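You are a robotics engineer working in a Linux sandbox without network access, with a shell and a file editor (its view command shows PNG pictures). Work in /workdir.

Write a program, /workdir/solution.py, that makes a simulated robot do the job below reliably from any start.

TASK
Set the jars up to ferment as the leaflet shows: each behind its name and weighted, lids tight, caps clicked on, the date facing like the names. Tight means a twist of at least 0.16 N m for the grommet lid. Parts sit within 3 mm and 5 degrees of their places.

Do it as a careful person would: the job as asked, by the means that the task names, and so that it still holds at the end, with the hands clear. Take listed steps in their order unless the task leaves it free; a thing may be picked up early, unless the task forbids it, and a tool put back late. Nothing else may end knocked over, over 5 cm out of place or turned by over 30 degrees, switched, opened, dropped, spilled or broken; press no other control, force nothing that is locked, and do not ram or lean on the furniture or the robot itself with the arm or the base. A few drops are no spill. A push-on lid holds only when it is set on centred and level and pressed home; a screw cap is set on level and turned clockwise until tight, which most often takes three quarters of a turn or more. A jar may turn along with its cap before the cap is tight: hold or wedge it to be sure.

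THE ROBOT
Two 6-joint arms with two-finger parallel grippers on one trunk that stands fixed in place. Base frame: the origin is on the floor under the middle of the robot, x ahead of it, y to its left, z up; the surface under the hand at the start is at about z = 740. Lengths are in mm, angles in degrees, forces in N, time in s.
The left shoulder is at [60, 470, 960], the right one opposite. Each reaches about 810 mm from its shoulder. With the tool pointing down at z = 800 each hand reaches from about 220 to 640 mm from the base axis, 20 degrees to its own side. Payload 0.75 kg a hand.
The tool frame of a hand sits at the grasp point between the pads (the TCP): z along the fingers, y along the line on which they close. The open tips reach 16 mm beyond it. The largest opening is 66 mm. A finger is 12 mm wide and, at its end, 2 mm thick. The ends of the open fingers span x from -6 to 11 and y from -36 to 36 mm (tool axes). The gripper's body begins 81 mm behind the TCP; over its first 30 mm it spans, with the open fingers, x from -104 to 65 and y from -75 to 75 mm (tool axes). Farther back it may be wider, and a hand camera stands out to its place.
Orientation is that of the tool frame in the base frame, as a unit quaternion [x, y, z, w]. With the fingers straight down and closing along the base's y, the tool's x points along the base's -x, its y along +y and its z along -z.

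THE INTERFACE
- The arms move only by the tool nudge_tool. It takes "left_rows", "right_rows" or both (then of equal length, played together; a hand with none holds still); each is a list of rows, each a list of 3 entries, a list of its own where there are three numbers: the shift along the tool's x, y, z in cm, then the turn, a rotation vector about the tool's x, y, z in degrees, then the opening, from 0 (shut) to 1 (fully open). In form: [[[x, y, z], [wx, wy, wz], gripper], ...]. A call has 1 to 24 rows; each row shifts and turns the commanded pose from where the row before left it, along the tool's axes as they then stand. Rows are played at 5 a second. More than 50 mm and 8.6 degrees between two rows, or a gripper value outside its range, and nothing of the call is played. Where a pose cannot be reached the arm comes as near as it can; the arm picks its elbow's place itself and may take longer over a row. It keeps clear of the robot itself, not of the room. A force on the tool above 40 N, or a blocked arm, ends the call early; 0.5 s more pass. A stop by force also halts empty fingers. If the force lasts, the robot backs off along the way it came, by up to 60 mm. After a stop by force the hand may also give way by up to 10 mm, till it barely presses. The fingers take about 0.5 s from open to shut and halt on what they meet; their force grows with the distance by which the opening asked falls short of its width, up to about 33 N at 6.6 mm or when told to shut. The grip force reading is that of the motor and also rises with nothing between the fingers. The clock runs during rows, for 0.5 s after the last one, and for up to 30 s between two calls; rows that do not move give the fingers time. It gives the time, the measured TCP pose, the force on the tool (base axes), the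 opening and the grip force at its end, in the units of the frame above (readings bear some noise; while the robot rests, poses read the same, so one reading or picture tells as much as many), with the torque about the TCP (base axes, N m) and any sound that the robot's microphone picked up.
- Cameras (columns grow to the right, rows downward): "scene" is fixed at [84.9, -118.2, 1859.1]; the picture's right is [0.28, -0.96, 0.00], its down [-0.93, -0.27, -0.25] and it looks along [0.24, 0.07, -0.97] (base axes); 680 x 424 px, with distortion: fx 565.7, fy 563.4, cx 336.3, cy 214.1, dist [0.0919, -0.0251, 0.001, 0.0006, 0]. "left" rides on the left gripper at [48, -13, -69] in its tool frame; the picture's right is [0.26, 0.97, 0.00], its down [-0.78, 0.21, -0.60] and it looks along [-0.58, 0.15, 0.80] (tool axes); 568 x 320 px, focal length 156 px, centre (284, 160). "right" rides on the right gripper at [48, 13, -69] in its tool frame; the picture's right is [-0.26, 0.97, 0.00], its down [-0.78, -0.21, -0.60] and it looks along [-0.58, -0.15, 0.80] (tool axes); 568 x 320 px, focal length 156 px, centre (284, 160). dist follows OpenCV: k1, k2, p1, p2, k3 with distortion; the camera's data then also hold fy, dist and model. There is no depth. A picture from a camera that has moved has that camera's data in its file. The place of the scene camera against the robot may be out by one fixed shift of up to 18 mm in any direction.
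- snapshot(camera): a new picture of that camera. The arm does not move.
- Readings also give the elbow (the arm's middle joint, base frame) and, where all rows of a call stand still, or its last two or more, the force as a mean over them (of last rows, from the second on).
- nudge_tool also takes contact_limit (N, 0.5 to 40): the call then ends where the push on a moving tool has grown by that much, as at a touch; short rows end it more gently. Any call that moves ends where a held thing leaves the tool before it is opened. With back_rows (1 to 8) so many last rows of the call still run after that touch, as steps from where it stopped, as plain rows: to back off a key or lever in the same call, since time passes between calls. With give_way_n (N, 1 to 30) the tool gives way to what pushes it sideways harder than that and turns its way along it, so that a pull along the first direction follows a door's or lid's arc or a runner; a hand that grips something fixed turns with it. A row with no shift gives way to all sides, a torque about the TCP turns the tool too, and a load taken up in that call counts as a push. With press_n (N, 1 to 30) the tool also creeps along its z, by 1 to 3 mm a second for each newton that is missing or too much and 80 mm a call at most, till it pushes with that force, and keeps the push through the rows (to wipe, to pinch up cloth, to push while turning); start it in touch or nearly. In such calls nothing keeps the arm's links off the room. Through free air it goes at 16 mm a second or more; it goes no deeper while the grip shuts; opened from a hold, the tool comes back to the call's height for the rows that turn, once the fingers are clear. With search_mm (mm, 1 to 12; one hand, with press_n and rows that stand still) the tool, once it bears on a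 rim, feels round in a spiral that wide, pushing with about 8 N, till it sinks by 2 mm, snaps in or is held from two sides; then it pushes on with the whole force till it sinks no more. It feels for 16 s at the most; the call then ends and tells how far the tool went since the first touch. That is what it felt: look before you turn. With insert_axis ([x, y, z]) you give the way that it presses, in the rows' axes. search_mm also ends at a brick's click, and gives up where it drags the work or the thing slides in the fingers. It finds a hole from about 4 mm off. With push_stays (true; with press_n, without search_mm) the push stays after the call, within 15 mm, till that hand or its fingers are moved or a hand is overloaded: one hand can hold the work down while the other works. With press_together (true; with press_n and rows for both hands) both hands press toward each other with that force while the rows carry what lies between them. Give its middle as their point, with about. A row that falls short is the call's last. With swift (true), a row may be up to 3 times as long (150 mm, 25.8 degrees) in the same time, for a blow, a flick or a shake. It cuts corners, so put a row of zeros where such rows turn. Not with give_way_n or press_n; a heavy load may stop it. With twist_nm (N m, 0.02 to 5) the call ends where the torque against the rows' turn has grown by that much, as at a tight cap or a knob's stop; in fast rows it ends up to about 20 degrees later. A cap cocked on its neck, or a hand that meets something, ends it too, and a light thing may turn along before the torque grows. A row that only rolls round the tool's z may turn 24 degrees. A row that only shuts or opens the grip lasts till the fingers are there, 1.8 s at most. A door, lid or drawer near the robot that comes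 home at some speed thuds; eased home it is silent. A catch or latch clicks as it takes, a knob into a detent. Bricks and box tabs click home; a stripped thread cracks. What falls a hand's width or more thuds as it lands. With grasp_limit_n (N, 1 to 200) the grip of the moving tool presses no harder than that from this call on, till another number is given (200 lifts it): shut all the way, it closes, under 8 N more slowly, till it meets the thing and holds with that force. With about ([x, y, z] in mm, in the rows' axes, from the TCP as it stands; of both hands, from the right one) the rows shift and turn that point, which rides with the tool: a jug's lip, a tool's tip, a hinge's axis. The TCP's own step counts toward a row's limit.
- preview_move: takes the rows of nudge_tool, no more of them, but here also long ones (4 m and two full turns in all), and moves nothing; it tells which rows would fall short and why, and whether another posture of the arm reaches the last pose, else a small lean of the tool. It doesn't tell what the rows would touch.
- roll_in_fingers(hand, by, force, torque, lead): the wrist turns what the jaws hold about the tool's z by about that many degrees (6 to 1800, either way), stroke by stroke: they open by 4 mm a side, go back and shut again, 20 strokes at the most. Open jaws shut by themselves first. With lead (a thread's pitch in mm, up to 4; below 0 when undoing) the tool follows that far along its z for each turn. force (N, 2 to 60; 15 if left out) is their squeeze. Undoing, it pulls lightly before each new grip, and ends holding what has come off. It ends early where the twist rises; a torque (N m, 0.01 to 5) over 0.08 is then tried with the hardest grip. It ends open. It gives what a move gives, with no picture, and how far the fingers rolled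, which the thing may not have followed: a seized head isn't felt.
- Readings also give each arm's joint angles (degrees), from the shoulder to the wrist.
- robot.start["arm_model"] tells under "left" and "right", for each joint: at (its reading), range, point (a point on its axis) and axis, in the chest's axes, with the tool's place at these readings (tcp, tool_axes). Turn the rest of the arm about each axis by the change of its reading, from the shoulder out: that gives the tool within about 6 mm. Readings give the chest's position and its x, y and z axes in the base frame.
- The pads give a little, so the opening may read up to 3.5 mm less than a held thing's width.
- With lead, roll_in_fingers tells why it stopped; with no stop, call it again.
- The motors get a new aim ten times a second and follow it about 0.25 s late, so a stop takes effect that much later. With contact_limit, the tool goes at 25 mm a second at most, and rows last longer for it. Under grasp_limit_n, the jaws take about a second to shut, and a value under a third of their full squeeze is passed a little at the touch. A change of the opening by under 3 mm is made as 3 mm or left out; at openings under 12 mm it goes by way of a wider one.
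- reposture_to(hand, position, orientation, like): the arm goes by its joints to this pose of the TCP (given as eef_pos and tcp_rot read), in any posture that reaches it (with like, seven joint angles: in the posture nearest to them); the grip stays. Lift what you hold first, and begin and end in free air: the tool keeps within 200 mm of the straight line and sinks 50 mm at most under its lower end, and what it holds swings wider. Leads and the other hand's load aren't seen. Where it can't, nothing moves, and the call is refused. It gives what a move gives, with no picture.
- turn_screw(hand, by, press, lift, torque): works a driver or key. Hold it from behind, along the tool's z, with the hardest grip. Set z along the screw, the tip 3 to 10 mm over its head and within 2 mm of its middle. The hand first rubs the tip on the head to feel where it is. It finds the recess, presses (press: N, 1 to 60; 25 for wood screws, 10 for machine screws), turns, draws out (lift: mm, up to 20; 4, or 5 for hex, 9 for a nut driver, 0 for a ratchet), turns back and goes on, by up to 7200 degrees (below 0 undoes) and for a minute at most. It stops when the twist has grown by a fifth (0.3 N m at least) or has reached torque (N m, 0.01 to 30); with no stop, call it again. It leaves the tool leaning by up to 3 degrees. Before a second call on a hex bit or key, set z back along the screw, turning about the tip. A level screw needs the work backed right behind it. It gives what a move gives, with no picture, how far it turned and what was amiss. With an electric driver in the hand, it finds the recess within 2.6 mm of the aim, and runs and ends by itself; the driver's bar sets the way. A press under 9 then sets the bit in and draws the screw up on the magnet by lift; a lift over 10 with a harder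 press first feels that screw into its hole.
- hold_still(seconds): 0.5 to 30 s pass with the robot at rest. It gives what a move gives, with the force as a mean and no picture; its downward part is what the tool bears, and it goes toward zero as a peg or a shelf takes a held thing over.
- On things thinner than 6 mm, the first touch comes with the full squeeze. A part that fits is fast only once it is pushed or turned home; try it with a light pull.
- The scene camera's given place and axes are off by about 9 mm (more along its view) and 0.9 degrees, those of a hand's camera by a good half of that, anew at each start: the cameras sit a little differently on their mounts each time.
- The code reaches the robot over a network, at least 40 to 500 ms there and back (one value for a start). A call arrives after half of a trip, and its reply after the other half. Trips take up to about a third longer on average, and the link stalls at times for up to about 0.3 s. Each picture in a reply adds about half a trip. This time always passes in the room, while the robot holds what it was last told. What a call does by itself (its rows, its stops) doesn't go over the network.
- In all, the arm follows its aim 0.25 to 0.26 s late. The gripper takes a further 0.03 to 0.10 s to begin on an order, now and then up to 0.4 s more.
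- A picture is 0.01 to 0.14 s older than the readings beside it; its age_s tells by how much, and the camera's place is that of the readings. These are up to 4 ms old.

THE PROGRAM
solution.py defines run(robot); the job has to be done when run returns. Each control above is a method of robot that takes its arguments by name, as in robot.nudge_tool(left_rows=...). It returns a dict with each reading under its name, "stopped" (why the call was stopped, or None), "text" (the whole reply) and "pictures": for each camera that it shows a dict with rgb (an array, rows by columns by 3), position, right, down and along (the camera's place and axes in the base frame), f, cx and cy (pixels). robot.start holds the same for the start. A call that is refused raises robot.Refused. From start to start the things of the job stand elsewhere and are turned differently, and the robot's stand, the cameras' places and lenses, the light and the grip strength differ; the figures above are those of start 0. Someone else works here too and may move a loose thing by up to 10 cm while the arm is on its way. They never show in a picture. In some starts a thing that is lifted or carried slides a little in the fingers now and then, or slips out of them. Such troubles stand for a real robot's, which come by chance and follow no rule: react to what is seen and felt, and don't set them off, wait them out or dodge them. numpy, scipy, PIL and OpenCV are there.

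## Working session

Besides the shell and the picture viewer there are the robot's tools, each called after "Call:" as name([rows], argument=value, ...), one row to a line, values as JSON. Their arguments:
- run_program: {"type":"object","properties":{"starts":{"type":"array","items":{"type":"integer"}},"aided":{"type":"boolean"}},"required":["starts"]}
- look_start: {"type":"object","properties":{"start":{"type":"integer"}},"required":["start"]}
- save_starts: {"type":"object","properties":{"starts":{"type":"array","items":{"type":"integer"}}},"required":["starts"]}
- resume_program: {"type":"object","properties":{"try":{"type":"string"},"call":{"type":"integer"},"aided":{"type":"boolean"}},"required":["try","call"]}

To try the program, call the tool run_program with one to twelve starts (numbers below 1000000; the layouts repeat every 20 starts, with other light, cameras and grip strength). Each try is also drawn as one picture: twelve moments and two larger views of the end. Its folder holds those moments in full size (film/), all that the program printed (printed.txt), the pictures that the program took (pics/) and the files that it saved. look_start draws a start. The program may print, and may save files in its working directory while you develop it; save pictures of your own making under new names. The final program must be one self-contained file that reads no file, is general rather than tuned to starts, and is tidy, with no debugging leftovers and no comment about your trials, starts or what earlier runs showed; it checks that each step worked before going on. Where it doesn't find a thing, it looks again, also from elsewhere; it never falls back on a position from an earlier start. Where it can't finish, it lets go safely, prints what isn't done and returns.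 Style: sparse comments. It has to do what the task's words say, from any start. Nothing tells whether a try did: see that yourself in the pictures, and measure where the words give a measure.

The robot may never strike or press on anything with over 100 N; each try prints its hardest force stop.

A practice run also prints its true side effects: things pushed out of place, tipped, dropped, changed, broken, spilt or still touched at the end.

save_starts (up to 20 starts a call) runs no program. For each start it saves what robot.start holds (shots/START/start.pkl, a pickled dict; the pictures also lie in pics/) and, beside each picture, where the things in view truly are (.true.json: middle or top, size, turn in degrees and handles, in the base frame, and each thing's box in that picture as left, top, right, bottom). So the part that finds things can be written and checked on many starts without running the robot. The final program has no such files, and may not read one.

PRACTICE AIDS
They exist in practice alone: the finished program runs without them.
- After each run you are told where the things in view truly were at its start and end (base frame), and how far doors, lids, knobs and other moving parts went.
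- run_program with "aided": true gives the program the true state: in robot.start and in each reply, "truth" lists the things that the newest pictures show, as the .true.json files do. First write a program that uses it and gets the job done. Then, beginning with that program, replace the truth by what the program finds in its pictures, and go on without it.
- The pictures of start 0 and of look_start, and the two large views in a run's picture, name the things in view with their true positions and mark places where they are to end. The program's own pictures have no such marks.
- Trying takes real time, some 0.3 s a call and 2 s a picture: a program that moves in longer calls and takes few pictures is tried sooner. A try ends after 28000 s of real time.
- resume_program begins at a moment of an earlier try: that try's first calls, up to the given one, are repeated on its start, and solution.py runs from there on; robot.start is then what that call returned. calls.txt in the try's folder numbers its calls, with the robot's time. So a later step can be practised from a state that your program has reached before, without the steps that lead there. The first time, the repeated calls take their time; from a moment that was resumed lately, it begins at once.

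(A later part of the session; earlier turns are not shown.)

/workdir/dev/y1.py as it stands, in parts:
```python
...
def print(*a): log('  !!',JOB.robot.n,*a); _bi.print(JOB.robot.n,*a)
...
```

```bash
cd /workdir && cat src/e_plan.py src/f_load.py
```

```text
def clearance(points, blocks):
    return min(block.distance(points).min() for block in blocks)


def hand_points(opening):
    sections = np.array([[[-1.5, 0, 16.8], [5.3, 0, 16.8], [5.3, 2.2, 16.8], [-1.5, 2.2, 16.8]],
                         [[-18, 4.6, -30], [18, 4.6, -30], [18, 23, -30], [-18, 23, -30]],
                         [[-25, 7, -55], [33, 7, -55], [33, 39, -55], [-25, 39, -55]]])
    finger = np.vstack([np.linspace(a, b, 6).reshape(-1, 3) for a, b in zip(sections, sections[1:])]) + opening / 2 * Y
    body = grid([-38, 0, 38], np.linspace(-75, 75, 7), [-81])
    bracket = grid([-104, -82, -60], [-28, 0, 28], [-81])
    camera = grid([28, 48, 68], [-36, -12, 12, 36], [-62])
    return np.vstack([finger, finger * [1, -1, 1], body, bracket, camera])


def thing_points(kind):
    if kind is SLATE:
        return grid([0], [-25, 0, 25], [0, 35])
    if kind is FALLEN:
        return LYING @ thing_points(AIRLOCK)
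    return np.vstack([np.zeros(3)] + [circle(kind.radius, z * Z, 12).points for z in (0, kind.height / 2)])


def grip_pose(kind, place, yaw, lean, roll=0):
    axes = pointing(yaw, lean, roll)
    return Pose(place + (kind.pads + 0.08 * lean * (kind is not FALLEN)) * Z - axes @ PAD, axes)


def stance(arm, kind, place, lean, blocks, roll=0):
    """The cost and yaw of the best way for the hand to hold a thing at a place, if there is one."""
    outward = heading(place.p - arm.shoulder)
    yaws = outward + np.arange(-90, 91, 15) if kind.round else [place.yaw]
    found, hand = [], hand_points(kind.gap)
    for yaw in sorted(yaws, key=lambda yaw: abs(yaw - outward)):
        tool = grip_pose(kind, place.p, yaw, lean, roll)
        above = tool.shifted(kind.headroom * Z)
        if arm.reaches(tool, 2) and arm.reaches(above, 2):
            room, stretch = clearance(tool @ hand, blocks), max(50 - arm.joints_at(above)[ELBOW], 0)
            if room > 1.5:
                cramp = 2 * max(12 - room, 0) + 4 * max(5 - room, 0)
                found.append((abs(yaw - outward) / 12 + cramp + 0.4 * stretch, yaw))
            if room > 12:
                break
    return min(found, default=None)


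@dataclass
class Leg:
    """One arm takes a thing to a place."""
    cost: float
    arm: Arm
    lean: float
    take_yaw: float
    put_yaw: float
    place: Pose
    last: bool = False
    raising: float = 0  # how far the hand swings a fallen airlock up on the way
    roll: float = 0  # how far to the side it comes from for one


def least_lean(arm, kind, places):
    """How far the hand has to lean outward to get there at all."""
    leans = np.radians(np.arange(0, 61, 5))
    away = np.linalg.norm((places - arm.shoulder - arm.errors[BASE])[..., :2], axis=-1, keepdims=True)
    up = places[..., 2:] + kind.pads + kind.headroom - arm.shoulder[2] + (HAND + PAD[2]) * np.cos(leans)
    return 5 * np.sum(np.hypot(away - (HAND + PAD[2]) * np.sin(leans), up) > 603, axis=-1)


def plan_leg(arm, kind, start, place, most, blocks, take_blocks):
    least = max(least_lean(arm, kind, start.p), least_lean(arm, kind, place.p))
    legs = []
    for lean in np.arange(least, min(most, least + 25) + 1, 5):
        put = stance(arm, kind, place, lean, blocks)
        take = put and stance(arm, kind, start, lean, take_blocks)
        if take:
            legs.append(Leg(0.6 * lean + take[0] + put[0], arm, lean, take[1], put[1], place))
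            if take[0] + put[0] < 3:
                break
    return min(legs, key=lambda leg: leg.cost, default=None)


def relays(arms, thing, seat, blocks, seat_blocks, spots):
    """Costs and first legs of routes by way of a free spot, where the thing is taken anew."""
    kind = thing.kind
    room = np.min([block.distance(spots + Z) for block in blocks], axis=0) - kind.radius
    way = np.linalg.norm(spots - thing.pose.p, axis=1)
    for first, second in product(arms, arms):
        leans = [np.maximum(least_lean(arm, kind, spots), least_lean(arm, kind, end.p))
                 for arm, end in ((first, thing.pose), (second, seat))]
        guess = leans[0] + 2 * leans[1] + np.maximum(22 - room, 0) + 0.02 * way
        tried, found = [], 0
        for k in np.argsort(guess):
            if found == 6 or len(tried) == 40:
                break
            if leans[0][k] > 35 or leans[1][k] > kind.lean or any(norm(spots[k] - spot.p) < 17 for spot in tried):
                continue
            tried.append(Pose(spots[k]))
            two = plan_leg(second, kind, tried[-1], seat, kind.lean, seat_blocks, blocks)
            one = two and plan_leg(first, kind, thing.pose, tried[-1], 35, blocks, blocks)
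            if one:
                found += 1
                yield 18 + 0.5 * one.cost + two.cost + 0.2 * guess[k], one


def plan_route(arms, thing, seat, blocks, seat_blocks, spots):
    """The next leg on a thing's way to its seat."""
    direct = [plan_leg(arm, thing.kind, thing.pose, seat, thing.kind.lean, seat_blocks, blocks) for arm in arms]
    routes = [(leg.cost + 12 * (leg.lean > 20), replace(leg, last=True)) for leg in direct if leg]
    if thing.kind.stands_alone and not any(cost < 18 for cost, _ in routes):
        routes += relays(arms, thing, seat, blocks, seat_blocks, spots)
    if not routes:
        raise Trouble(f"no arm can bring the {thing} to its place")
    return min(routes, key=lambda route: route[0])[1]


def plan_raising(arms, airlock, seat, blocks, seat_blocks, spots):
    """The next leg for a fallen airlock: a hand that takes it leaning back holds it upright once it leans forward.
    Where there is no room for that, it is first laid down elsewhere."""
    puts = [(arm, lean, stance(arm, AIRLOCK, seat, lean, seat_blocks)) for arm, lean in product(arms, (50, 55))]
    wider = [replace(block, radius=block.radius + 15) for block in blocks]

    def raisings(start):
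        for arm, lean, put in puts:
            take = put and stance(arm, FALLEN, start, lean - 90, wider)
            if take:
                yield Leg(lean - 50 + take[0] + put[0], arm, lean, take[1], put[1], seat, last=True, raising=90)

    def turnings():
        roomy = spots[np.all([block.distance(spots + Z) > 45 for block in wider], axis=0)][::11] + FALLEN.radius * Z
        places = [Pose(spot, turn(yaw * Z)) for spot, yaw in product(roomy, range(0, 360, 30))]
        places = [(leg.cost + 0.04 * norm(at.p - airlock.pose.p), at) for at in places for leg in raisings(at)]
        places.sort(key=lambda place: place[0])
        for arm, lean, roll in product(arms, range(-30, 41, 10), (0, 20, -20)):
            take = stance(arm, FALLEN, airlock.pose, lean, blocks, roll)
            for cost, place in places if take else ():
                put = stance(arm, FALLEN, place, lean, blocks)
                if put and put[0] < 10:
                    yield Leg(cost + take[0] + put[0] + (abs(lean) + abs(roll)) / 3, arm, lean, take[1], put[1], place,
                              roll=roll)
                    break

    legs = list(raisings(airlock.pose)) or list(turnings())
    if not legs:
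        raise Trouble("no arm can pick the airlock up")
    return min(legs, key=lambda leg: leg.cost)


def plan_path(arm, goal, points, blocks, floor):
    """Joint values that take `points` of the tool up, and on over the blocks to `goal`; far ways over `floor`."""
    def raised(pose, z):
        return arm.within_reach(Pose(at_height(pose.p, max(z, pose.p[2])), pose.R))

    def room(path, floor=0):
        swept = np.array([arm.tool_at(q) @ points for q in path])
        return min(clearance(swept, blocks), swept[..., 2].min() - floor)

    start, best = arm.goal, None
    ends = min(room([arm.aim]), room([arm.joints_for(goal)]), 8)
    for z in np.arange(min(start.p[2], goal.p[2]), 1090, 15):
        up, over = raised(start, z), raised(goal, z)
        across = arm.sweep(arm.joints_for(up), arm.joints_for(over))
        rise, rest = arm.line(start, up, 120), across + arm.line(over, goal, 120)
        score = min(room(across, floor if norm((goal.p - start.p)[:2]) > 70 else 0) - 14, room(rise + rest) - ends + 1)
        if best is None or score > best[0]:
            best = score, rise, rest
        if score >= 0:
            break
    if best[0] < -8:
        raise Trouble("there is no free way for the hand")
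    return best[1:]


SLIDES = grid(np.arange(-7, 7.1, 0.5), [0], np.arange(-5, 11.1, 1))
TIPPINGS = np.array([0, -4, 4, -8, 8, -13, 13, -18, 18])
HOLD_SPREAD = [1, 0.7, 0.7, 0.7, 1, 0.8]
TIP_COST, SHIFT_COST = 0.004, 0.006
AIMS = grid(np.arange(-5, 5.1, 0.25), np.arange(-5, 5.1, 0.25), [0]).reshape(41, 41, 3)  # outward and sideways


@dataclass
class Load:
    """A thing between the fingers."""
    arm: Arm
    thing: Thing
    hold: Pose  # in the tool's frame
    seated: bool = False
    hanging: float = 0.0  # the fingers' opening once it hangs by its top
    misses: list = field(default_factory=list)  # where it came down without going in
    stray: np.ndarray = field(default_factory=lambda: 0.6 * X)  # how far from its aim it tends to come down

    @property
    def pose(self):
        return self.arm.tool @ self.hold

    @property
    def held(self):
        return abs(self.arm.opening - (self.hanging or self.thing.kind.width)) < 4

    def note_slide(self):
        """A thing that has slid down may still hang by its narrower top."""
        kind = self.thing.kind
        if not self.hanging and 8 < self.arm.opening <= kind.width - 4:
            self.hold, self.hanging = self.hold.shifted((kind.height - 4 - kind.pads) * Z), self.arm.opening

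    def tool_for(self, pose):
        return pose @ self.hold.inv()

    def move(self, *poses, **options):
        self.arm.move(*map(self.tool_for, poses), **options)

    def settle(self, pose, within, tries):
        self.arm.settle(self.tool_for(pose), within, self.hold.p, tries)

    def bear(self, force, aside=np.zeros(3)):
        """Presses the thing down with that force; 0 just carries it."""
        self.arm.press((self.thing.kind.weight * (force <= 0) - force) * Z + aside)

    def sight(self, view):
        """Measures how the thing sits in the fingers, where it may have slid. False if it isn't made out."""
        kind, guesses = self.thing.kind, []
        for tip in TIPPINGS[abs(TIPPINGS) <= kind.tips]:
            pose = view.tool @ Pose(PAD, turn(tip * Y)) @ self.hold.shifted(-PAD)
            outline = outline_of(kind, pose.inv() @ view.camera.p, not self.seated)
            shifts = SLIDES @ view.tool.R.T
            scores = agreement(view, outline.moved(pose), shifts, view.hidden)
            shift = shifts[np.argmax(scores - SHIFT_COST * np.linalg.norm(shifts, axis=1))]
            pose, met = fit(view, outline, pose.shifted(shift), HOLD_SPREAD, view.hidden, kind.pads * Z)
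            score = agreement(view, outline.moved(pose), np.zeros(3), view.hidden)
            guesses.append((score - TIP_COST * abs(tip) - SHIFT_COST * norm(shift), met, view.tool.inv() @ pose))
        _, met, hold = max(guesses, key=lambda guess: guess[0])
        if met > 0.4:
            self.hold = hold
        return met > 0.4

    def hides(self, view):
        return view.cover(view.hidden.copy(), view.tool @ self.hold @ bulk(self.thing.kind))

    def within_reach(self, seat):
        """The seat's pose, tilted towards the arm if the thing has tipped too far in the fingers to get there level."""
        kind, axis = self.thing.kind, unit(np.cross(seat.p - self.arm.shoulder, Z))
        for tilt in range(4 if kind.stands_alone else 16):
            pose = Pose(seat.p, turn(tilt * axis) @ seat.R)
            if self.arm.joints_at(self.tool_for(pose.shifted(kind.headroom * Z)))[ELBOW] > LOWEST[ELBOW] + 3:
                return pose
        raise Trouble(f"the {self.thing} has tipped in the fingers")

    def best_aim(self):
        """Where, from the seat as it is seen, the way in most likely lies."""
        odds = (4 + np.sum(((AIMS - 0.3 * X) / [1.2, 1.1, 1]) ** 2, axis=2)) ** -3.0
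        for miss in self.misses:
            odds *= 1 - 0.6 * np.exp(-np.sum((AIMS - miss) ** 2, axis=2))
        return AIMS.reshape(-1, 3)[np.argmax(blur(odds, 2.5))]

    def peck(self, rim):
        """Comes down lightly on the rim of a seat. True if the thing went in."""
        self.move(rim.shifted(6 * Z), speed=40)
        self.move(rim.shifted(-2 * Z), speed=18)
        for force in (1.5, 3, 4.5):
            self.bear(force)
            if self.pose.p[2] < rim.p[2] - 3.3:
                return norm((self.pose.p - rim.p)[:2]) < 5
            if self.arm.force[2] > 4.5:
                break
        high = self.pose.p[2] - rim.p[2]  # it rests on the rim, which tells how far it sticks out
        self.hold = self.hold.shifted((np.clip(high, -1.8, 0.8) - high) * self.arm.tool.R[2])
        self.arm.push = self.thing.kind.weight * Z
        return False

    def rub(self, rim):
        """Turns the thing to and fro on the rim, so that it walks over the way in. True if it went in."""
        self.arm.push = -1.5 * Z
        for angle in (-35, 0, -35, 0):
            self.move(rim @ Pose(-2 * Z, turn(angle * Z)), rest=1)
            if self.pose.p[2] < rim.p[2] - 3.3:
                return norm((self.pose.p - rim.p)[:2]) < 6
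        self.arm.push = self.thing.kind.weight * Z
        return False

    def lower(self, seat):
        """Goes down till the thing stands. True if that is at the seat."""
        self.arm.push = np.zeros(3)
        start, end = self.arm.goal @ self.hold, seat.shifted(-Z)
        stages = int((start.p[2] - end.p[2]) / 9) + 1
        for stage in range(1, stages + 1):
            self.move(start.towards(end, stage / stages), speed=30)
            if stage < stages and self.arm.force[2] > 9:
                return False
        if self.arm.force[2] > 20:
            self.arm.relax()
        for force in (2, 4, 7, 10):
            self.bear(force)
            down = self.pose.p[2] < seat.p[2] + min(self.thing.kind.depth / 2, 6)
            if down and (force > 4 or self.arm.force[2] > 3):
                return True
        return False

    def steer(self, seat, force):
        """Presses down, and makes up for the hand's drift to the side."""
        drift = at_height(self.pose.p - seat.p, 0)
        self.arm.aim = self.arm.joints_for(self.arm.goal.shifted(-0.6 * drift))
        self.bear(force)

    def click(self, seat, most):
        """Presses harder and harder till a snap is heard or the fingers slide, and eases off without lifting."""
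        force = 3
        while force < most and not self.arm.snapped and self.pose.p[2] > seat.p[2] - 3.5:
            force += 3
            self.steer(seat, force)
        slid = max(seat.p[2] - 2 - self.pose.p[2], 0)
        self.arm.aim = self.arm.joints_for(self.arm.goal.shifted(-slid * Z))
        for force in (*np.arange(force - slid - 6, 1, -6), 1):
            self.steer(seat, force)
```

```bash
cd /workdir && cat src/g_scene.py src/z_run.py
```

```text
PLACES = np.vstack([POCKETS, SLOT])
PLACE_NAMES = ("left pocket", "middle pocket", "right pocket", "slot")
VIEW_Z, CLOSE_VIEW_Z = 1000, 945
COUNTS = {CAP: 3, LID: 3, JAR: 3, WEIGHT: 3, AIRLOCK: 3, SLATE: 1}
CONTENTS = grid(range(-14, 15, 4), range(-14, 15, 4), [76])
CAP_TOP = grid(range(-10, 11, 2), range(-10, 11, 2), [CAP.height])
SLATE_FACE = grid([-3], range(-20, 21), range(30, 66))
NAME_PLATE = grid([-44], range(-36, 37, 2), range(-24, -7, 2))


class Scene:
    """What is known of the table, and how the hands get about over it."""

    def __init__(self, robot):
        self.arms = [Arm(robot, "left"), Arm(robot, "right")]
        self.caddy = self.mat = self.load = self.slate_turn = None
        self.things, self.stacks = [], [[] for _ in PLACES]
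        self.fixtures = [Block(Pose(np.zeros(3)), 900, 900, 0, 900)]
        self.shifts = cycle((30, -30, 0, 15, -15))  # each search looks from somewhere else

    def loose(self, kind=None):
        placed = sum(self.stacks, [])
        return [thing for thing in self.things if thing not in placed and kind in (None, thing.kind)]

    def blocks(self, *without):
        caddy = [Block(self.caddy @ Pose(8 * X), 52, 150, 0, CADDY_Z)] if self.caddy else []
        return caddy + self.fixtures + [thing.block for thing in self.things if thing not in without]

    def spots(self, thing):
        """Free places on the mat where a thing can be set down for a while."""
        x, y = self.mat.half_x - 30, self.mat.half_y - 30
        spots = self.mat.pose @ grid(np.arange(-x, x + 1, 6), np.arange(-y, y + 1, 12), [MAT_Z - CADDY_Z])
        return spots[np.all([block.distance(spots + Z) > thing.kind.radius + 6 for block in self.blocks(thing)], 0)]

    def travel(self, arm, goal):
        load = self.load if self.load and self.load.arm is arm else None
        points = hand_points(arm.opening if load else max(arm.grip, arm.opening))
        if load:
            points = np.vstack([points, load.hold @ thing_points(load.thing.kind)])
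        floor = max((thing.block.top for thing in self.loose() if not load or thing is not load.thing), default=0)
        rise, rest = plan_path(arm, goal, points, self.blocks(load and load.thing), floor)
        for path in (rise, rest) if load else (rise + rest,):
            arm.follow(path)
            if load and not load.held:
                raise Trouble(f"the {load.thing} has slid in the fingers")

    def park(self, arm):
        place = Pose(arm.shoulder + [250, 20 * arm.side, 50], pointing(0))
        if norm(arm.tool.p - place.p) > 30:
            arm.grip = WIDEST
            self.travel(arm, place)

    def make_room(self, arm):
        self.park(self.arms[arm is self.arms[0]])

    def arm_for(self, point):
        """The nearer arm, with the other one out of its way."""
        arm = min(self.arms, key=lambda arm: norm(arm.shoulder - point))
        self.make_room(arm)
        return arm

    def view_from(self, arm, pose):
        """Looks from that pose, or from as near to it as the arm gets."""
        arm.grip = WIDEST
        self.travel(arm, arm.within_reach(pose, 8))
        arm.play([arm.command])
        return arm.look()

    def view_over(self, arm, point, yaw, lean=0, height=VIEW_Z):
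        return self.view_from(arm, Pose(at_height(point - 45 * turn(yaw * Z)[:, 0], height), pointing(yaw, lean)))

    def view_round(self, point):
        arm = self.arm_for(point)
        outward = heading(point - arm.shoulder) + next(self.shifts) / 2
        lean = 20 * (norm((point - arm.shoulder)[:2]) > 540)
        return [self.view_over(arm, point + turn(outward * Z) @ [x, y, 0], outward + yaw, lean)
                for x, y, yaw in ((0, 75, -15), (45, 0, 0), (-10, -75, 15))]

    def view_half(self, arm, caddy, shift=0, height=VIEW_Z):
        return [self.view_over(arm, caddy @ [x + shift, arm.side * (y + shift), 0], arm.side * (yaw + shift), 0, height)
                for x, y, yaw in ((40, 110, 0), (130, 230, -20), (120, 350, -35), (40, 290, 0))]

    def calibrate(self, arm):
        """Learns the arm's errors from the caddy's edges. Gives the caddy's x, y and yaw, and the views."""
        for x, y in ((330, 110), (400, 150), (270, 80), (330, 250), (400, 40)):
            arm.move(Pose(np.array([x, arm.side * y, 1030.0]), pointing(0)), rest=1)
            view = arm.look()
            match_fingers(arm, [view])
            view.update()
            values = spot_caddy(view)
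            match = values is not None and match_caddy(view, caddy_pose(values))
            if match:
                break
        else:
            raise Trouble("the caddy was not found")
        views, matches = [view], [match]
        values = calibrate(arm, views, matches, values)
        for pose in calibration_poses(arm, caddy_pose(values)):
            arm.move(pose, rest=1)
            views.append(arm.look())
            matches.append(match_caddy(views[-1], caddy_pose(values)))
            match_fingers(arm, views)
            values = calibrate(arm, views, matches, values)
        if sum(map(bool, matches)) < 4:
            raise Trouble(f"the {arm.name} camera does not make out the caddy")
        return values, views

    def survey(self):
        caddies, views = [], []
        for arm in self.arms:
            self.make_room(arm)
            values, seen = self.calibrate(arm)
            caddies.append(values)
            views += seen + self.view_half(arm, caddy_pose(values))
        self.caddy = unite(self.arms, caddies)
        while not self.take_stock(views):
            if len(views) > 45:
                raise Trouble("not all parts were found")
            views += self.view_all(CLOSE_VIEW_Z)
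        self.note_fixtures()
        self.read_names()
        self.read_date()

    def view_all(self, height=VIEW_Z):
        views, shift = [], next(self.shifts)
        for arm in self.arms:
            self.make_room(arm)
            views += self.view_half(arm, self.caddy, shift, height)
        return views

    def take_stock(self, views):
        for view in views:
            view.update()
        plan = Plan(views, self.caddy)
        self.mat, self.things = plan.mat(), []
        for kind, count in COUNTS.items():
            taken = self.blocks()[:1] + [thing.block for thing in self.things]
            self.things += [Thing(kind, pose) for pose in plan.find(kind, count, self.mat, taken)]
        for jar in self.loose(JAR):
            jar.hue = plan.hue(jar.pose @ CONTENTS)
        return len(self.things) == sum(COUNTS.values())

    def note_fixtures(self):
        """The robot's platform, the leaflet that leans behind the mat, and the stands of the airlocks and the slate."""
        self.fixtures = [Block(Pose(np.zeros(3)), 172, 700, 0, 825)]
        self.fixtures += [Block(self.mat.pose @ Pose((self.mat.half_x + 145 + 25 * k) * X), 115, 700, 0, 830 + 60 * k)
                          for k in range(4)]
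        self.fixtures += [Block(Pose(thing.pose.p, self.caddy.R), 18, 36, 0, 778)
                          for thing in self.things if not thing.kind.stands_alone]

    def read_names(self):
        """The name plates have the colours of the jars' contents, so both sort alike by hue."""
        arm, views = self.arm_for(self.caddy.p), []
        for back in (70, 85, 55):
            views.append(self.view_from(arm, Pose(self.caddy @ [-back, 0, 115], pointing(self.caddy.yaw, 25))))
            plan = Plan(views, self.caddy)
            hues = [plan.hue(self.caddy @ (NAME_PLATE + pocket), -self.caddy.R[:, 0], 0.2, 15) for pocket in POCKETS]
            if np.diff(np.sort(hues)).min() > 8:
                for jar, place in zip(sorted(self.loose(JAR), key=lambda jar: jar.hue), np.argsort(hues)):
                    jar.place = place
                return
        raise Trouble("the names could not be read")

    def read_date(self):
        """The slate has to be turned round if its near face, unlike the caddy's, bears no writing."""
        slate, = self.loose(SLATE)
        arm = self.arm_for(slate.pose.p)
        for back in (60, 75, 45):
            view = self.view_from(arm, Pose(slate.pose @ [-back, 0, 130], pointing(slate.pose.yaw, 20)))
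            if self.locate(view, slate, 5):
                light = view.colours(slate.pose @ SLATE_FACE, -slate.pose.R[:, 0], 0.2)[:, 1]
                self.slate_turn = turn(180 * Z * (np.nanpercentile(light, 95) - np.nanmedian(light) < 0.3))
                return
        raise Trouble("the date could not be read")

    def jar_of(self, hue):
        return min((thing for thing in self.things if thing.kind is JAR), key=lambda jar: abs(jar.hue - hue))

    def seek(self, thing):
        """Finds a thing anew: round its last place, then all over the mat, with close looks at what may be it."""
        kinds = (AIRLOCK, FALLEN) if thing.kind in (AIRLOCK, FALLEN) else (thing.kind,)
        taken = self.blocks()[:1] + [other.block for other in self.things if other is not thing]
        for area in (Block(thing.pose, 0, 0, 130, np.inf), self.mat):
            wide = Plan(self.view_all() if area is self.mat else self.view_round(thing.pose.p), self.caddy)
            points = (point for kind in kinds for _, point in wide.peaks(kind, 2, area, taken))
            for plan in chain([wide], (Plan(self.view_round(point), self.caddy) for point in points)):
                for kind, pose in ((kind, pose) for kind in kinds for pose in plan.find(kind, 3, area, taken)):
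                    if kind is not JAR or self.jar_of(plan.hue(pose @ CONTENTS)) is thing:
                        thing.kind, thing.pose = kind, pose
                        return
        raise Trouble(f"the {thing} was not found")

    def locate(self, view, thing, reach, hidden=None):
        outline = outline_of(thing.kind, thing.pose.inv() @ view.camera.p)
        hidden = view.hidden if hidden is None else hidden
        pose, met = sight(view, outline, thing.pose, reach, hidden, 3.0 * (not thing.kind.round))
        if thing.kind is CAP and view.redness(pose @ CAP_TOP) < 0.27:  # a bare airlock has much the same outline
            return False
        if met > 0.45:
            thing.pose = pose
        return met > 0.45

    def locate_caddy(self, view, place, hidden):
        outline = CADDY_TOP + SLOT_RIM
        outline = outline[np.linalg.norm(outline.points - PLACES[place], axis=1) < 85]
        for thing in sum(self.stacks, []):
            view.cover(hidden, thing.pose @ bulk(thing.kind))
        pose, met = sight(view, outline, self.caddy, 4, hidden, 0.7)
        if met > 0.45:
            self.caddy = pose
        return met > 0.45


def run(robot):
    job = Job(robot)
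    try:
        job.work()
        print("The jars are set up.")
    except Trouble as trouble:
        print(f"Giving up: {trouble}. Not done: {job.left_to_do()}.")
    finally:
        job.leave()
```

```bash
cd /workdir && cat src/h_job.py
```

```text
STEPS = ([(SLATE, 3)] + [(kind, k) for kind in (JAR, WEIGHT, LID) for k in (2, 1, 0)]
         + [(kind, k) for kind in (AIRLOCK, CAP) for k in (0, 1, 2)])
SWING = 160  # degrees that the wrist turns to either side


class Job(Scene):
    def __init__(self, robot):
        super().__init__(robot)
        self.arm, self.thing, self.leg = self.arms[0], None, None  # those at work
        self.origin = None  # where the thing last stood on the mat

    def base(self, kind, place):
        """The thing that the next one is set on, if it isn't the caddy."""
        stack = self.stacks[place]
        return None if kind in (SLATE, JAR) else stack[0] if kind in (WEIGHT, LID) else stack[-1]

    def seat(self, kind, place):
        base = self.base(kind, place)
        axes = self.caddy.R @ self.slate_turn if kind is SLATE else self.caddy.R
        return Pose(at_height(base.pose.p if base else self.caddy @ PLACES[place], kind.seat), axes)

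    def grasp(self, yaw, lean, roll=0):
        """Looks at the thing from close by and shuts the fingers on it."""
        arm, thing, kind = self.arm, self.thing, self.thing.kind
        self.make_room(arm)
        arm.grip = kind.gap
        grip = grip_pose(kind, thing.pose.p, yaw, lean, roll)
        self.travel(arm, grip.shifted(kind.lift * Z))
        for height, within, tries, reach in ((kind.lift, 3, 2, 8), (kind.lift - 6, 1.2, 4, 4)):
            arm.settle(grip.shifted(height * Z), within, tries=tries)
            expected = thing.pose.p
            if not self.locate(arm.look(), thing, reach) or norm(thing.pose.p - expected) > reach - 1:
                raise Trouble(f"the {thing} is not where it was")
            yaw = yaw if kind.round else thing.pose.yaw
            grip = grip_pose(kind, thing.pose.p, yaw, lean, roll)
        leeway = np.array([2.5, 2.5, 5] if kind.tall else [2, 2.5, 2])
        for attempt in range(8):
            arm.move(grip.shifted(5 * Z), speed=50)
            arm.move(grip, speed=15)
            miss = (arm.tool @ PAD - grip @ PAD) @ turn(yaw * Z)
            if np.all(abs(miss) < leeway * (1 + 0.07 * attempt)):
                break
            arm.learn(0.5, 1)
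            arm.move(grip.shifted(12 * Z), speed=40)
        else:
            raise Trouble(f"the fingers did not get round the {thing}")
        taken = Pose(thing.pose.p, turn(arm.tool.yaw * Z) if kind.round else thing.pose.R @ turn(roll * X))
        if taken.p[2] < CADDY_Z and kind is not FALLEN:
            self.origin = taken
        hold = arm.tool.inv() @ taken
        hold.p[1] = 0
        arm.fingers(0)
        load = Load(arm, thing, hold)
        if not load.held:
            raise Trouble(f"the fingers missed the {thing}")
        self.load = load
        return load

    def stands(self):
        """Looks from where the hand is, and from a little higher, whether the thing stands where it should."""
        for _ in range(3):
            if self.locate(self.arm.look(), self.thing, 6):
                return True
            self.arm.move(self.arm.goal.shifted(8 * Z) @ Pose(np.zeros(3), turn(8 * Z)), speed=60, rest=1)
        return False

    def lies_on(self, seat):
        """Looks whether a lid or cap lies on the rim of its seat, level or cocked."""
        view, kind = self.arm.look(), self.thing.kind

        def met(pose):
            return sight(view, outline_of(kind, pose.inv() @ view.camera.p), pose, 6, view.hidden)[1]
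        guess = Thing(kind, max((Pose(seat.p + 3 * Z, turn(10 * axis)) for axis in (0 * X, *AROUND[::3])), key=met))
        found = self.locate(view, guess, 6)
        if found:
            self.thing.pose = guess.pose
        return found

    def release(self):
        """Opens the fingers on the standing thing, draws back and looks at it."""
        load, arm, thing = self.load, self.arm, self.thing
        arm.drag[:] = 0
        load.bear(1)
        thing.pose = Pose(at_height(load.pose.p, thing.pose.p[2]), turn(load.pose.yaw * Z))
        arm.push, self.load = np.zeros(3), None
        arm.fingers(thing.kind.gap)
        arm.move(arm.goal.shifted(thing.kind.lift * Z), speed=60, rest=1)
        if not self.stands():
            raise Trouble(f"the {thing} does not stand where it was set")

    def set_down(self, place):
        load = self.load
        above = place.shifted(max(load.thing.kind.lift - 10, 25) * Z)
        self.travel(load.arm, load.tool_for(above))
        load.settle(above, 2, 3)
        load.sight(load.arm.look())
        load.move(above, speed=50)
        if not load.lower(place):
            raise Trouble(f"the {load.thing} cannot be set down")
        load.thing.pose = place
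        self.release()

    def put_back(self):
        """Sets the load down as near as may be to where it came from, turned so that the arm gets there."""
        arm, kind, origin = self.arm, self.thing.kind, self.origin
        if not kind.stands_alone:
            return self.set_down(origin)
        spots = sorted(self.spots(self.thing)[::5], key=lambda spot: norm(spot - origin.p))
        hand, blocks = hand_points(kind.gap), self.blocks(self.thing)
        for spot, angle in product([origin.p, *spots], (0, 45, -45, 90, -90, 135, -135, 180)):
            place = Pose(spot, turn(angle * Z) @ origin.R)
            tool = self.load.tool_for(place)
            if all(arm.reaches(tool.shifted(z * Z), 5) for z in (0, kind.lift)) and clearance(tool @ hand, blocks) > 1:
                return self.set_down(place)
        raise Trouble(f"there is no place to set the {self.thing} down")

    def aim_at(self, place, axes, side):
        """Holds the load beside its seat and measures both in one picture."""
        load, arm, kind = self.load, self.arm, self.thing.kind
        base, seat = self.base(kind, place), Pose(self.seat(kind, place).p, axes)
        tool = load.tool_for(seat.shifted((kind.depth + 20) * Z))
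        points = np.vstack([hand_points(kind.width), load.hold @ thing_points(kind)])
        for aside in np.array([side, -side, 0]) * (2 * kind.radius + 8):
            beside = tool.shifted(aside * tool.R[:, 1])
            if aside and not (arm.reaches(beside, 2) and clearance(beside @ points, self.blocks(load.thing)) > 8):
                continue
            self.travel(arm, beside)
            arm.settle(beside, 4, tries=1)
            view = arm.look()
            if not load.sight(view):
                continue
            hidden = load.hides(view)
            if kind is LID and not aside:  # from here the lid hides the jar, which its pocket keeps in place
                return seat
            if self.locate(view, base, 3.5, hidden) if base else self.locate_caddy(view, place, hidden):
                seat = self.seat(kind, place)
                return seat if kind is SLATE else Pose(seat.p, axes)
        raise Trouble(f"the {load.thing} and its seat are not in sight")

    def sits(self, seat):
        """A look shows whether a tall thing went in, or only gave way in the fingers."""
        load, kind = replace(self.load, seated=True), self.thing.kind
        return not kind.tall or load.sight(self.arm.look()) and norm(load.pose.p - seat.p) < kind.depth / 2

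    def insert(self, place, axes):
        """Sets the load into its seat, feeling for the way in."""
        load, kind = self.load, self.thing.kind
        for attempt in range(12):
            seen = load.within_reach(self.aim_at(place, axes, self.arm.side * (-1) ** (attempt // 2)))
            if kind is LID and load.hold.tilt > 8:
                raise Trouble("the lid has tipped too far in the fingers to be screwed down")
            outward = turn(heading(seen.p - self.arm.shoulder) * Z)
            seat = seen.shifted(outward @ load.best_aim())
            rim = seat.shifted(kind.depth * Z - outward @ load.stray)
            load.move(rim.shifted(16 * Z), rim.shifted(10 * Z), speed=70)
            load.settle(rim.shifted(10 * Z), 0.5, 6)
            for _ in range(3):
                if not load.peck(rim):
                    load.misses.append(at_height(load.pose.p - seen.p, 0) @ outward)
                    load.stray += 0.3 * (np.clip(at_height(load.pose.p - rim.p, 0) @ outward, -3, 3) - load.stray)
                    if not (kind is LID and load.rub(rim)):
                        continue
                    seat = Pose(at_height((seat.p + load.pose.p) / 2, kind.seat), seat.R)
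                if load.lower(seat) and self.sits(seat):
                    load.thing.pose, load.seated = seat, True
                    return
                break
            load.arm.push = kind.weight * Z
            load.move(rim.shifted(16 * Z), speed=40)
        raise Trouble(f"the {load.thing} did not go into its seat")

    def bring(self, place):
        """Brings the thing into its seat, by way of a free spot where one grasp won't do. Ends holding it."""
        thing, kind = self.thing, self.thing.kind
        for _ in range(4):
            seat = self.seat(kind, place)
            if not self.load:
                plan = plan_raising if kind is FALLEN else plan_route
                self.leg = plan(self.arms, thing, seat, self.blocks(thing), self.blocks(thing, *self.stacks[place]),
                                self.spots(thing))
                self.arm = self.leg.arm
                load = self.grasp(self.leg.take_yaw, self.leg.lean - self.leg.raising, self.leg.roll)
                if self.leg.raising:
                    thing.kind, load.hold = AIRLOCK, load.hold @ LYING
                self.arm.push, self.arm.snapped = kind.weight * Z, False
                if thing.pose.p[2] > CADDY_Z:  # once level, it comes off without taking along what it is cocked on
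                    load.sight(self.arm.look())
                    level = Pose(load.pose.p + 3 * Z, turn(load.pose.yaw * Z))
                    load.move(level, *(level.shifted(4 * Z + 2 * way) for way in AROUND[::6]), speed=10, rest=4)
                self.arm.move(self.arm.goal.shifted(kind.lift * Z), speed=60)
            if self.leg.last:
                yaw = heading(seat.p - self.arm.shoulder) + SWING if kind is LID else self.leg.put_yaw
                return self.insert(place, seat.R if kind is SLATE else turn(yaw * Z))
            self.set_down(Pose(self.leg.place.p, turn(self.leg.put_yaw * Z)))
        raise Trouble(f"the {thing} did not get to its place")

    def screw(self):
        """Turns the lid down, pressing the jar against its pocket so that it can't turn along."""
        lid, arm = self.thing, self.arm
        inward, yaw = unit(at_height(arm.shoulder - lid.pose.p, 0)), heading(lid.pose.p - arm.shoulder) + SWING
        free = []
        for down, aside in ((4, 0), (8, 6), (11, 7.5), (14, 9)):
            load = self.load or self.grasp(yaw, 0)
            load.seated, start = True, lid.pose.p
            load.move(Pose(start, turn(yaw * Z)), speed=30)
            load.bear(down, aside * inward)
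            turned = tight = 0
            while turned < 2 * SWING and tight < 2:
                turned = min(turned + (80 if not aside else 10 if tight else 32), 2 * SWING)
                lid.pose = Pose(at_height(start, max(start[2] - PITCH * turned / 360, TIGHT_Z)))
                load.move(Pose(lid.pose.p, turn((yaw - turned) * Z)), rest=bool(aside))
                twist = arm.torque[2]
                if not aside:
                    free.append(twist)
                tight = tight + 1 if twist > min(np.median(free), 0.12) + 0.18 else 0
            load.move(Pose(lid.pose.p, turn((yaw - turned + 1.5 * bool(tight)) * Z)))
            for force in (8, 8, 8, 4) if aside else ():
                load.steer(lid.pose, force)
            self.release()
            if tight >= 2 and lid.pose.p[2] < TIGHT_Z + 1.6:
                return
        raise Trouble("the lid did not get tight")

    def click(self):
        """Presses the cap home: as it is held, and else with the shut fingers on its top."""
        cap, arm = self.thing, self.arm
        if self.load:
            self.load.click(cap.pose, 15)
            self.release()
        if not arm.snapped:
            axes = pointing(heading(cap.pose.p - arm.shoulder), self.leg.lean)
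            tool = Pose(cap.pose.p + CAP.height * Z - axes @ TIPS, axes)
            finger = Load(arm, cap, tool.inv() @ cap.pose)
            arm.grip = 0
            self.travel(arm, tool.shifted(18 * Z))
            finger.settle(cap.pose.shifted(10 * Z), 1, 4)
            finger.move(cap.pose, speed=20)
            finger.click(cap.pose, 30)
            arm.push = np.zeros(3)
            finger.move(cap.pose.shifted(18 * Z), speed=40)
            arm.grip = CAP.gap
            arm.move(grip_pose(CAP, cap.pose.p, arm.goal.yaw, self.leg.lean).shifted(CAP.lift * Z), speed=40, rest=2)
            if not (self.stands() and arm.snapped):
                raise Trouble("the cap did not click")

    def draw_back(self):
        """After a mishap: lets go of what stands or is lost, and lifts the hand."""
        arm, load, kind = self.arm, self.load, self.thing.kind
        if load and not load.seated:
            load.note_slide()
            if not load.held:
                load.thing.pose = Pose(at_height(load.pose.p, self.origin.p[2]), self.origin.R)
        if load and (load.seated or not load.held):
            self.load = None
        arm.push = kind.weight * Z * bool(self.load)
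        arm.relax()
        if not self.load:
            arm.fingers(kind.gap)
        arm.move(arm.goal.shifted(np.clip(1010 - arm.goal.p[2], 0, kind.lift) * Z), speed=50)

    def recover(self, place, afresh):
        """Finds out where the thing is after a mishap. True if it is in its seat and need not be taken afresh."""
        self.draw_back()
        thing, kind, last = self.thing, self.thing.kind, self.thing.pose
        if self.load:
            if (afresh or self.load.hanging) and kind.stands_alone:
                self.put_back()
            return False
        seat = self.seat(kind, place)
        if norm((last.p - seat.p)[:2]) < 40:
            thing.pose = last if abs(last.p[2] - seat.p[2]) < 8 else seat
            self.travel(self.arm, grip_pose(kind, seat.p, self.leg.put_yaw, self.leg.lean).shifted(kind.lift * Z))
            clicked = kind is CAP and self.arm.snapped
            if (clicked or not (afresh and kind is CAP)) and self.stands():
                return True
            if kind in (LID, CAP) and self.lies_on(seat):
                return clicked
        self.seek(thing)
        return False

    def fit_in(self, kind, place):
        seat = self.seat(kind, place)
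        self.thing = min((thing for thing in self.loose(kind) if thing.place in (None, place)),
                         key=lambda thing: norm(thing.pose.p - seat.p))
        for attempt in range(8):
            try:
                if not (attempt and self.recover(place, afresh=attempt % 2 == 0)):
                    self.bring(place)
                if kind is LID:
                    self.screw()
                elif kind is CAP:
                    self.click()
                elif self.load:
                    self.release()
                return self.stacks[place].append(self.thing)
            except Trouble as trouble:
                print(f"{trouble}.")
        raise Trouble(f"the {self.thing} could not be fitted")

    def leave(self):
        """Puts back what is still held, and takes the hands away."""
        with suppress(Trouble):
            if self.load:
                self.draw_back()
            if self.load:
                self.put_back()
        with suppress(Trouble):
            if self.load:
                self.load.seated = True
                self.draw_back()
        for arm in self.arms:
            with suppress(Trouble):
                self.park(arm)

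    def left_to_do(self):
        steps = STEPS[sum(map(len, self.stacks)):]
        return ", ".join(f"{kind.name} ({PLACE_NAMES[place]})" for kind, place in steps)

    def work(self):
        self.survey()
        for kind, place in STEPS:
            self.fit_in(kind, place)
```

```bash
cd /workdir && ls runs | tail -8; cat dev/y13.py; cat dev/o6.py; ls runs/055*/ ; ls runs/055*/pics | tail -5; cat runs/055*/printed.txt | tail -40
```

```text
054_start1065
054_start1066
054_start1067
054_start1069
054_start1073
054_start1075
054_start1076
055_start236
import time as _t
RNG=np.random.default_rng(int(_t.time())); DROPS={}
_travel,_vs,_fit_in=Dev.travel,Dev.vs,Dev.fit_in
def travel_(self,arm,goal):
    load=self.load
    if load and load.arm is arm and load.thing.kind is AIRLOCK and DROPS.get(load.thing,0)<NDROP and not self.leg.raising*(NDROP==1):
        DROPS[load.thing]=DROPS.get(load.thing,0)+1
        points=np.vstack([hand_points(arm.opening),load.hold@thing_points(AIRLOCK)])
        rise,rest=plan_path(arm,goal,points,self.blocks(load.thing),0)
        path=rise+rest; free=[k for k,q in enumerate(path) if self.blocks()[0].distance(at_height((arm.tool_at(q)@load.hold).p,0))>15]
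        k=int(RNG.choice(free[len(free)//2:])); arm.follow(path[:k+1]); log('  DROP at',load.pose.p)
        arm.fingers(40); arm.fingers(0); raise Trouble('slip')
    return _travel(self,arm,goal)
def vs_(self,thing,p):
    if thing.kind is not FALLEN: return _vs(self,thing,p)
    pose=self.load.pose if self.load else thing.pose; m=pose@LYING@(33*Z)
    T=[t for t in self.robot.last.get('truth') or [] if t['name']=='airlock']
    t=min(T,key=lambda t:norm(self.G@np.array(t['centre'])-m),default=None)
    return f"FALLEN yaw {pose.yaw:.0f} e-t {(m-self.G@np.array(t['centre']))@turn(pose.yaw*Z)} {t.get('turn')} {t.get('tilt')}" if t else ''
def fit_in_(self,kind,place):
    try: _fit_in(self,kind,place)
    except Trouble as t: log('GAVE UP',t); self.leave(); self.things.remove(self.thing)
Dev.travel,Dev.vs,Dev.fit_in=travel_,vs_,fit_in_
NDROP=1; LAST=3
exec(open('/workdir/dev/env.py').read())
run=sys.argv[1]; n=int(sys.argv[2]); h=sys.argv[3]; R=[tuple(map(int,a.split('-'))) for a in sys.argv[4:]]
L=load(run); arm=Arm(Fake(L[0][2]),h); arm.errors=[r for m,t,r in L if m=='note' and t=='view' and r['arm']==h][0]['errors']
print(arm.limits)
for name,kw,r in L[1:]:
    if name in('note','refused'): continue
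    n+=1
    if name=='nudge_tool' and h+'_rows' in kw and any(a<=n<=b for a,b in R):
        arm.read(r); t=arm.tool; low=(t@hand_points(arm.opening))[:,2].min()
        print(n,len(kw[h+'_rows']),'pad',(t@PAD).round(1),'q',arm.q.round(0),'F',arm.force,'T',arm.torque,'op',arm.opening,'low',round(low))
calls.txt
film
film.png
log.pkl
log.txt
pics
printed.txt
solution.py
989_right.png
992_right.json
992_right.png
997_right.json
997_right.png
606 slip.
671 the airlock was not found.
736 the airlock was not found.
801 the airlock was not found.
866 the airlock was not found.
931 the airlock was not found.
996 the airlock was not found.
1061 the airlock was not found.
1075 slip.
1122 stopped in row 1 (right hand): the force on the tool passed its limit at 42 N (the readings are from after the stop); the commanded pose is now the measured one.
1167 stopped in row 7 (right hand): the held thing left the tool; the commanded pose is now the measured one.
1168 the right arm cannot get there.
1169 the right arm cannot get there.
1170 the right arm cannot get there.
1171 the right arm cannot get there.
1172 the right arm cannot get there.
1186 slip.
```

```bash
cd /workdir && python dev/o6.py 055_start236 593 right 1112-1122 1160-1168 2>&1 | cut -c1-200; ls runs/055_start236/pics | grep png | sort -n | awk -F_ '$1>1085 && $1<1170' | tr '\n' ' '; cat dev/m3.py
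```

```text
[[-175. -104.    2. -175. -105. -175.]
 [ 175.   70.  178.  175.  126.  175.]]
1112 5 pad [ 444.2 -172.1  808.5] q [ 48.  61.  45. -26. 107. -42.] F [0.4 1.  1.2] T [-0.02  0.03 -0.03] op 43.6 low 803
1114 5 pad [ 441.8 -172.3  801.9] q [ 48.  62.  46. -26. 106. -41.] F [ 1.1 -0.4  0.7] T [-0.07  0.02  0.01] op 43.6 low 796
1116 3 pad [ 446.2 -170.   801. ] q [ 48.  62.  45. -26. 105. -41.] F [-4.2 -6.9 25.9] T [0.91 0.73 0.15] op 44.3 low 795
1117 2 pad [ 450.7 -170.6  801.3] q [ 48.  62.  45. -27. 105. -41.] F [-5.6 -7.  27.2] T [0.92 0.78 0.15] op 43.9 low 795
1118 2 pad [ 446.5 -174.3  800.3] q [ 48.  61.  47. -26. 104. -41.] F [ 0.5 -2.1 23. ] T [0.68 0.61 0.17] op 44.3 low 794
1119 1 pad [ 448.8 -171.6  800.4] q [ 48.  61.  46. -26. 105. -41.] F [-6.5 -9.7 32.4] T [1.17 0.89 0.31] op 44.3 low 794
1120 2 pad [ 451.5 -169.3  800.9] q [ 48.  62.  45. -26. 104. -41.] F [-5.2 -9.1 35.3] T [1.17 0.98 0.23] op 44.3 low 795
1121 2 pad [ 448.8 -175.3  799.4] q [ 47.  61.  46. -27. 105. -42.] F [-2.2 -5.  32.6] T [1.34 0.8  0.43] op 44.3 low 794
1122 1 pad [ 451.2 -177.   799.4] q [ 47.  62.  46. -27. 105. -42.] F [-0.1 -0.9  2. ] T [0.11 0.01 0.04] op 43.9 low 794
1161 5 pad [ 438.4 -172.9  799.7] q [ 47.  57.  54. -23.  99. -40.] F [0.5 1.6 1.4] T [-0.07  0.07  0.04] op 43.9 low 794
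1163 3 pad [ 436.3 -175.1  773.5] q [ 47.  60.  53. -23.  98. -39.] F [-3.5 -3.2  1.9] T [-0.08  0.01 -0.03] op 43.9 low 768
1164 2 pad [ 438.1 -173.2  769.7] q [ 47.  60.  53. -23.  97. -39.] F [-2.  -2.4  0.8] T [-0.02  0.06  0.  ] op 43.9 low 764
1165 3 pad [ 438.5 -172.7  769.4] q [ 47.  60.  53. -23.  97. -39.] F [-2.28 -2.26  1.65] T [-0.01  0.09 -0.02] op 30.2 low 764
1166 4 pad [ 437.6 -174.6  801.1] q [ 47.  57.  53. -23. 100. -41.] F [ 1.2  0.6 -1.5] T [ 0.08 -0.03  0.  ] op 30.2 low 795
1167 7 pad [ 437.3 -172.4  967.1] q [ 47.  50.  34. -26. 124. -52.] F [1.9 2.8 0.7] T [-0.08  0.01 -0.05] op 0.0 low 961
1168 3 pad [ 438.1 -173.   965.8] q [ 47.  50.  35. -27. 123. -52.] F [2.73 3.14 0.98] T [-0.01  0.03 -0.03] op 49.7 low 960
1087_left.png 1090_left.png 1093_left.png 1097_right.png 1100_right.png 1103_right.png 1106_right.png 1109_right.png 1112_right.png 1116_right.png 1119_right.png 1122_right.png 1125_right.png 1129_right.png 1132_right.png 1144_right.png 1147_right.png 1150_right.png 1154_right.png 1156_right.png 1164_right.png """m3.py run first count [cols] : montage of the program's pictures from the first-th (negative from the end)"""
import sys,glob,cv2,numpy as np
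fs=sorted(glob.glob(f'/workdir/runs/{sys.argv[1]}/pics/*.png'),key=lambda f:int(f.split('/')[-1].split('_')[0]))
a=int(sys.argv[2])%len(fs); fs=fs[a:a+int(sys.argv[3])]; c=int(sys.argv[4]) if len(sys.argv)>4 else 3
ims=[cv2.resize(cv2.rotate(cv2.imread(f),cv2.ROTATE_180),(568,320)) for f in fs]
for i,f in zip(ims,fs): cv2.putText(i,f.split('/')[-1],(3,20),0,.7,(0,255,255),2)
while len(ims)%c: ims.append(ims[0]*0)
s=min(1,1250/568/c)
cv2.imwrite('/workdir/view/t.png',cv2.resize(np.vstack([np.hstack(ims[i:i+c]) for i in range(0,len(ims),c)]),None,fx=s,fy=s,interpolation=cv2.INTER_AREA))
```

```bash
cd /workdir && python - <<'E'
import glob
fs=sorted(glob.glob('runs/055_start236/pics/*.png'),key=lambda f:int(f.split('/')[-1].split('_')[0]))
print([ (i,f.split('/')[-1]) for i,f in enumerate(fs) if 1090<int(f.split('/')[-1].split('_')[0])<1200])
E
grep -n "1[01][0-9][0-9]" runs/055_start236/log.txt | sed -n 1,5p; grep -n -A30 "DROP" runs/055_start236/log.txt | sed -n 30,75p | cut -c1-170
```

```text
[(132, '1093_left.png'), (133, '1097_right.png'), (134, '1100_right.png'), (135, '1103_right.png'), (136, '1106_right.png'), (137, '1109_right.png'), (138, '1112_right.png'), (139, '1116_right.png'), (140, '1119_right.png'), (141, '1122_right.png'), (142, '1125_right.png'), (143, '1129_right.png'), (144, '1132_right.png'), (145, '1144_right.png'), (146, '1147_right.png'), (147, '1150_right.png'), (148, '1154_right.png'), (149, '1156_right.png'), (150, '1164_right.png'), (151, '1174_right.png'), (152, '1178_right.png'), (153, '1180_right.png'), (154, '1192_right.png'), (155, '1195_right.png'), (156, '1198_right.png')]
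28:  !! 1061 the airlock was not found.
30:== 1062 airlock 1
31:  1062 grasp airlock right lean 0 roll 0 yaw 57 at [ 461.4 -388.2  758. ] to [ 301.8 -101.7  864.8] trim [-0.1  0.2  0.1 -0.9  0.2 -0. ]
32:   1065 locate airlock 0.94 moved [ 0.3 -0.1] e-t [ 0.  -0.5  0. ] tilt 0
33:   1068 locate airlock 0.96 moved [-0.1  0.1] e-t [-0.  -0.4  0. ] tilt 0
35:  DROP at [ 435.8 -265.1  837.1]
36-  !! 1075 slip.
37-  SEEK 1077 airlock [ 437.4 -264.8  758. ]
38-  -> [ 479.1 -221.   770. ] FALLEN yaw 46 e-t [-0.8 -0.9  0. ] None 90
39-  1086 grasp airlock right lean 0 roll -20 yaw 46 at [ 479.1 -221.   770. ] to [ 442.1 -174.   770. ] trim [-0.5  0.3  0.2 -0.8  0.7 -0.2]
40-   1090 locate airlock 0.96 moved [-1.1 -0.2] FALLEN yaw 46 e-t [-1.8 -0.1  0. ] None 90
41-   1092 locate airlock 0.87 moved [-0.4  0.3] FALLEN yaw 46 e-t [-1.9  0.3  0. ] None 90
42-   hold [ 0.5  0.  12.2] open 30.6
43-   1100 held True shift [0.2 0.1 2. ] turn [-0.   0.4  0.2] FALLEN yaw 90 e-t [-1.8 -1.3  2.7] None 90 est 0.5
44-   let go at [0.1 0.3 1.5] F [-1.9 -1.1 10.3]
45-   1110 locate airlock 0.88 moved [-0.4  0.6] FALLEN yaw 90 e-t [-1.1  0.5  0. ] None 90
46-  1110 grasp airlock right lean -40 roll 0 yaw 90 at [ 441.6 -173.1  770. ] to [ 301.8 -101.7  864.8] trim [-0.3  0.4  0.9 -0.2  0.3 -0.5]
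47-   1113 locate airlock 0.90 moved [0.5 0.4] FALLEN yaw 91 e-t [-0.7 -0.   0. ] None 90
48-   1115 locate airlock 0.80 moved [-0.   0.1] FALLEN yaw 91 e-t [-0.6 -0.1  0. ] None 90
49-  !! 1122 stopped in row 1 (right hand): the force on the tool passed its limit at 42 N (the readings are from after the stop); the commanded pose is now the measured 
50-  SEEK 1124 airlock [ 442.1 -172.6  770. ]
51-  -> [ 484.8 -178.4  770. ] FALLEN yaw 90 e-t [-0.9  0.3  0. ] None 90
52-  1133 grasp airlock right lean 0 roll -20 yaw 90 at [ 484.8 -178.4  770. ] to [ 442.1 -174.   770. ] trim [ 0.1  2.2  2.2  0.9 -2.   1.2]
53-   1137 locate airlock 0.83 moved [-0.3 -0.8] FALLEN yaw 90 e-t [-1.8  0.8  0. ] None 90
54-   1139 locate airlock 0.81 moved [-0.5 -0.2] FALLEN yaw 89 e-t [-2.   1.4  0. ] None 90
55-   hold [-0.9  0.  11.2] open 31.0
56-   1147 held True shift [-0.7  0.3  2.7] turn [-0.  -0.3  0.9] FALLEN yaw 91 e-t [-2.4 -0.3  1.9] None 90 est 0.1
57-   let go at [-0.7  0.5  1.8] F [-3.1 -2.2  9.6]
58-   1157 locate airlock 0.88 moved [-2.2 -0.1] FALLEN yaw 90 e-t [-2.4 -0.1  0. ] None 90
59-  1157 grasp airlock right lean -35 roll 0 yaw 90 at [ 439.2 -173.4  770. ] to [ 301.8 -101.7  864.8] trim [-0.4  1.2  0.1  0.   0.5 -0. ]
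60-   1160 locate airlock 0.92 moved [-0.1  0.6] FALLEN yaw 90 e-t [-1.8  0.1  0. ] None 90
61-   1162 locate airlock 0.90 moved [0.1 0. ] FALLEN yaw 91 e-t [-1.8 -0.1  0. ] None 90
62-   hold [-0.1  0.  10.6] open 30.2
63-  !! 1167 stopped in row 7 (right hand): the held thing left the tool; the commanded pose is now the measured one.
64-  !! 1168 the right arm cannot get there.
65-  !! 1169 the right arm cannot get there.
--
75:  DROP at [ 420.5 -329.9  846.9]
76-  !! 1186 slip.
77-  SEEK 1188 airlock [ 420.6 -329.9  758. ]
78-  -> [ 440.1 -133.4  770. ] FALLEN yaw 83 e-t [-1.2 -0.6  0. ] None 90
79-  1241 grasp airlock right lean 0 roll 0 yaw 83 at [ 440.1 -133.4  770. ] to [ 367.8 -486.9  770. ] trim [ 0.1  1.   0.3 -0.9  0.3  0.4]
80-   1246 locate airlock 0.90 moved [-0.8 -0.7] FALLEN yaw 83 e-t [-2.  -0.1  0. ] None 90
81-   1248 locate airlock 0.87 moved [-0.3  0.1] FALLEN yaw 84 e-t [-1.9  0.1  0. ] None 90
82-   hold [-1.4  0.  12.7] open 30.2
83-   1258 held True shift [ 1.3 -0.   1.2] turn [-0.   4.  -0.4] FALLEN yaw -30 e-t [0.7 1.2 2. ] None 91 est 4.0
84-   let go at [1.4 1.3 1.1] F [-2.  -0.9 15.3]
85-   1268 locate airlock 0.79 moved [-1.  -2.6] FALLEN yaw -29 e-t [0.3 0.3 0. ] None 90
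86-  1268 grasp airlock right lean -40 roll 0 yaw -29 at [ 368.3 -488.1  770. ] to [ 302.1 -200.6  864.8] trim [ 0.3  0.7  0.1 -0.9  0.4  0.4]
87-   1271 locate airlock 0.77 moved [-1.3  0.4] FALLEN yaw -29 e-t [-1. -0.  0.] None 90
88-   1273 locate airlock 0.88 moved [0. 0.] FALLEN yaw -29 e-t [-1.   0.1  0. ] None 90
```

```bash
cd /workdir && python dev/m3.py 055_start236 137 6 2
```

```text
(no output)
```

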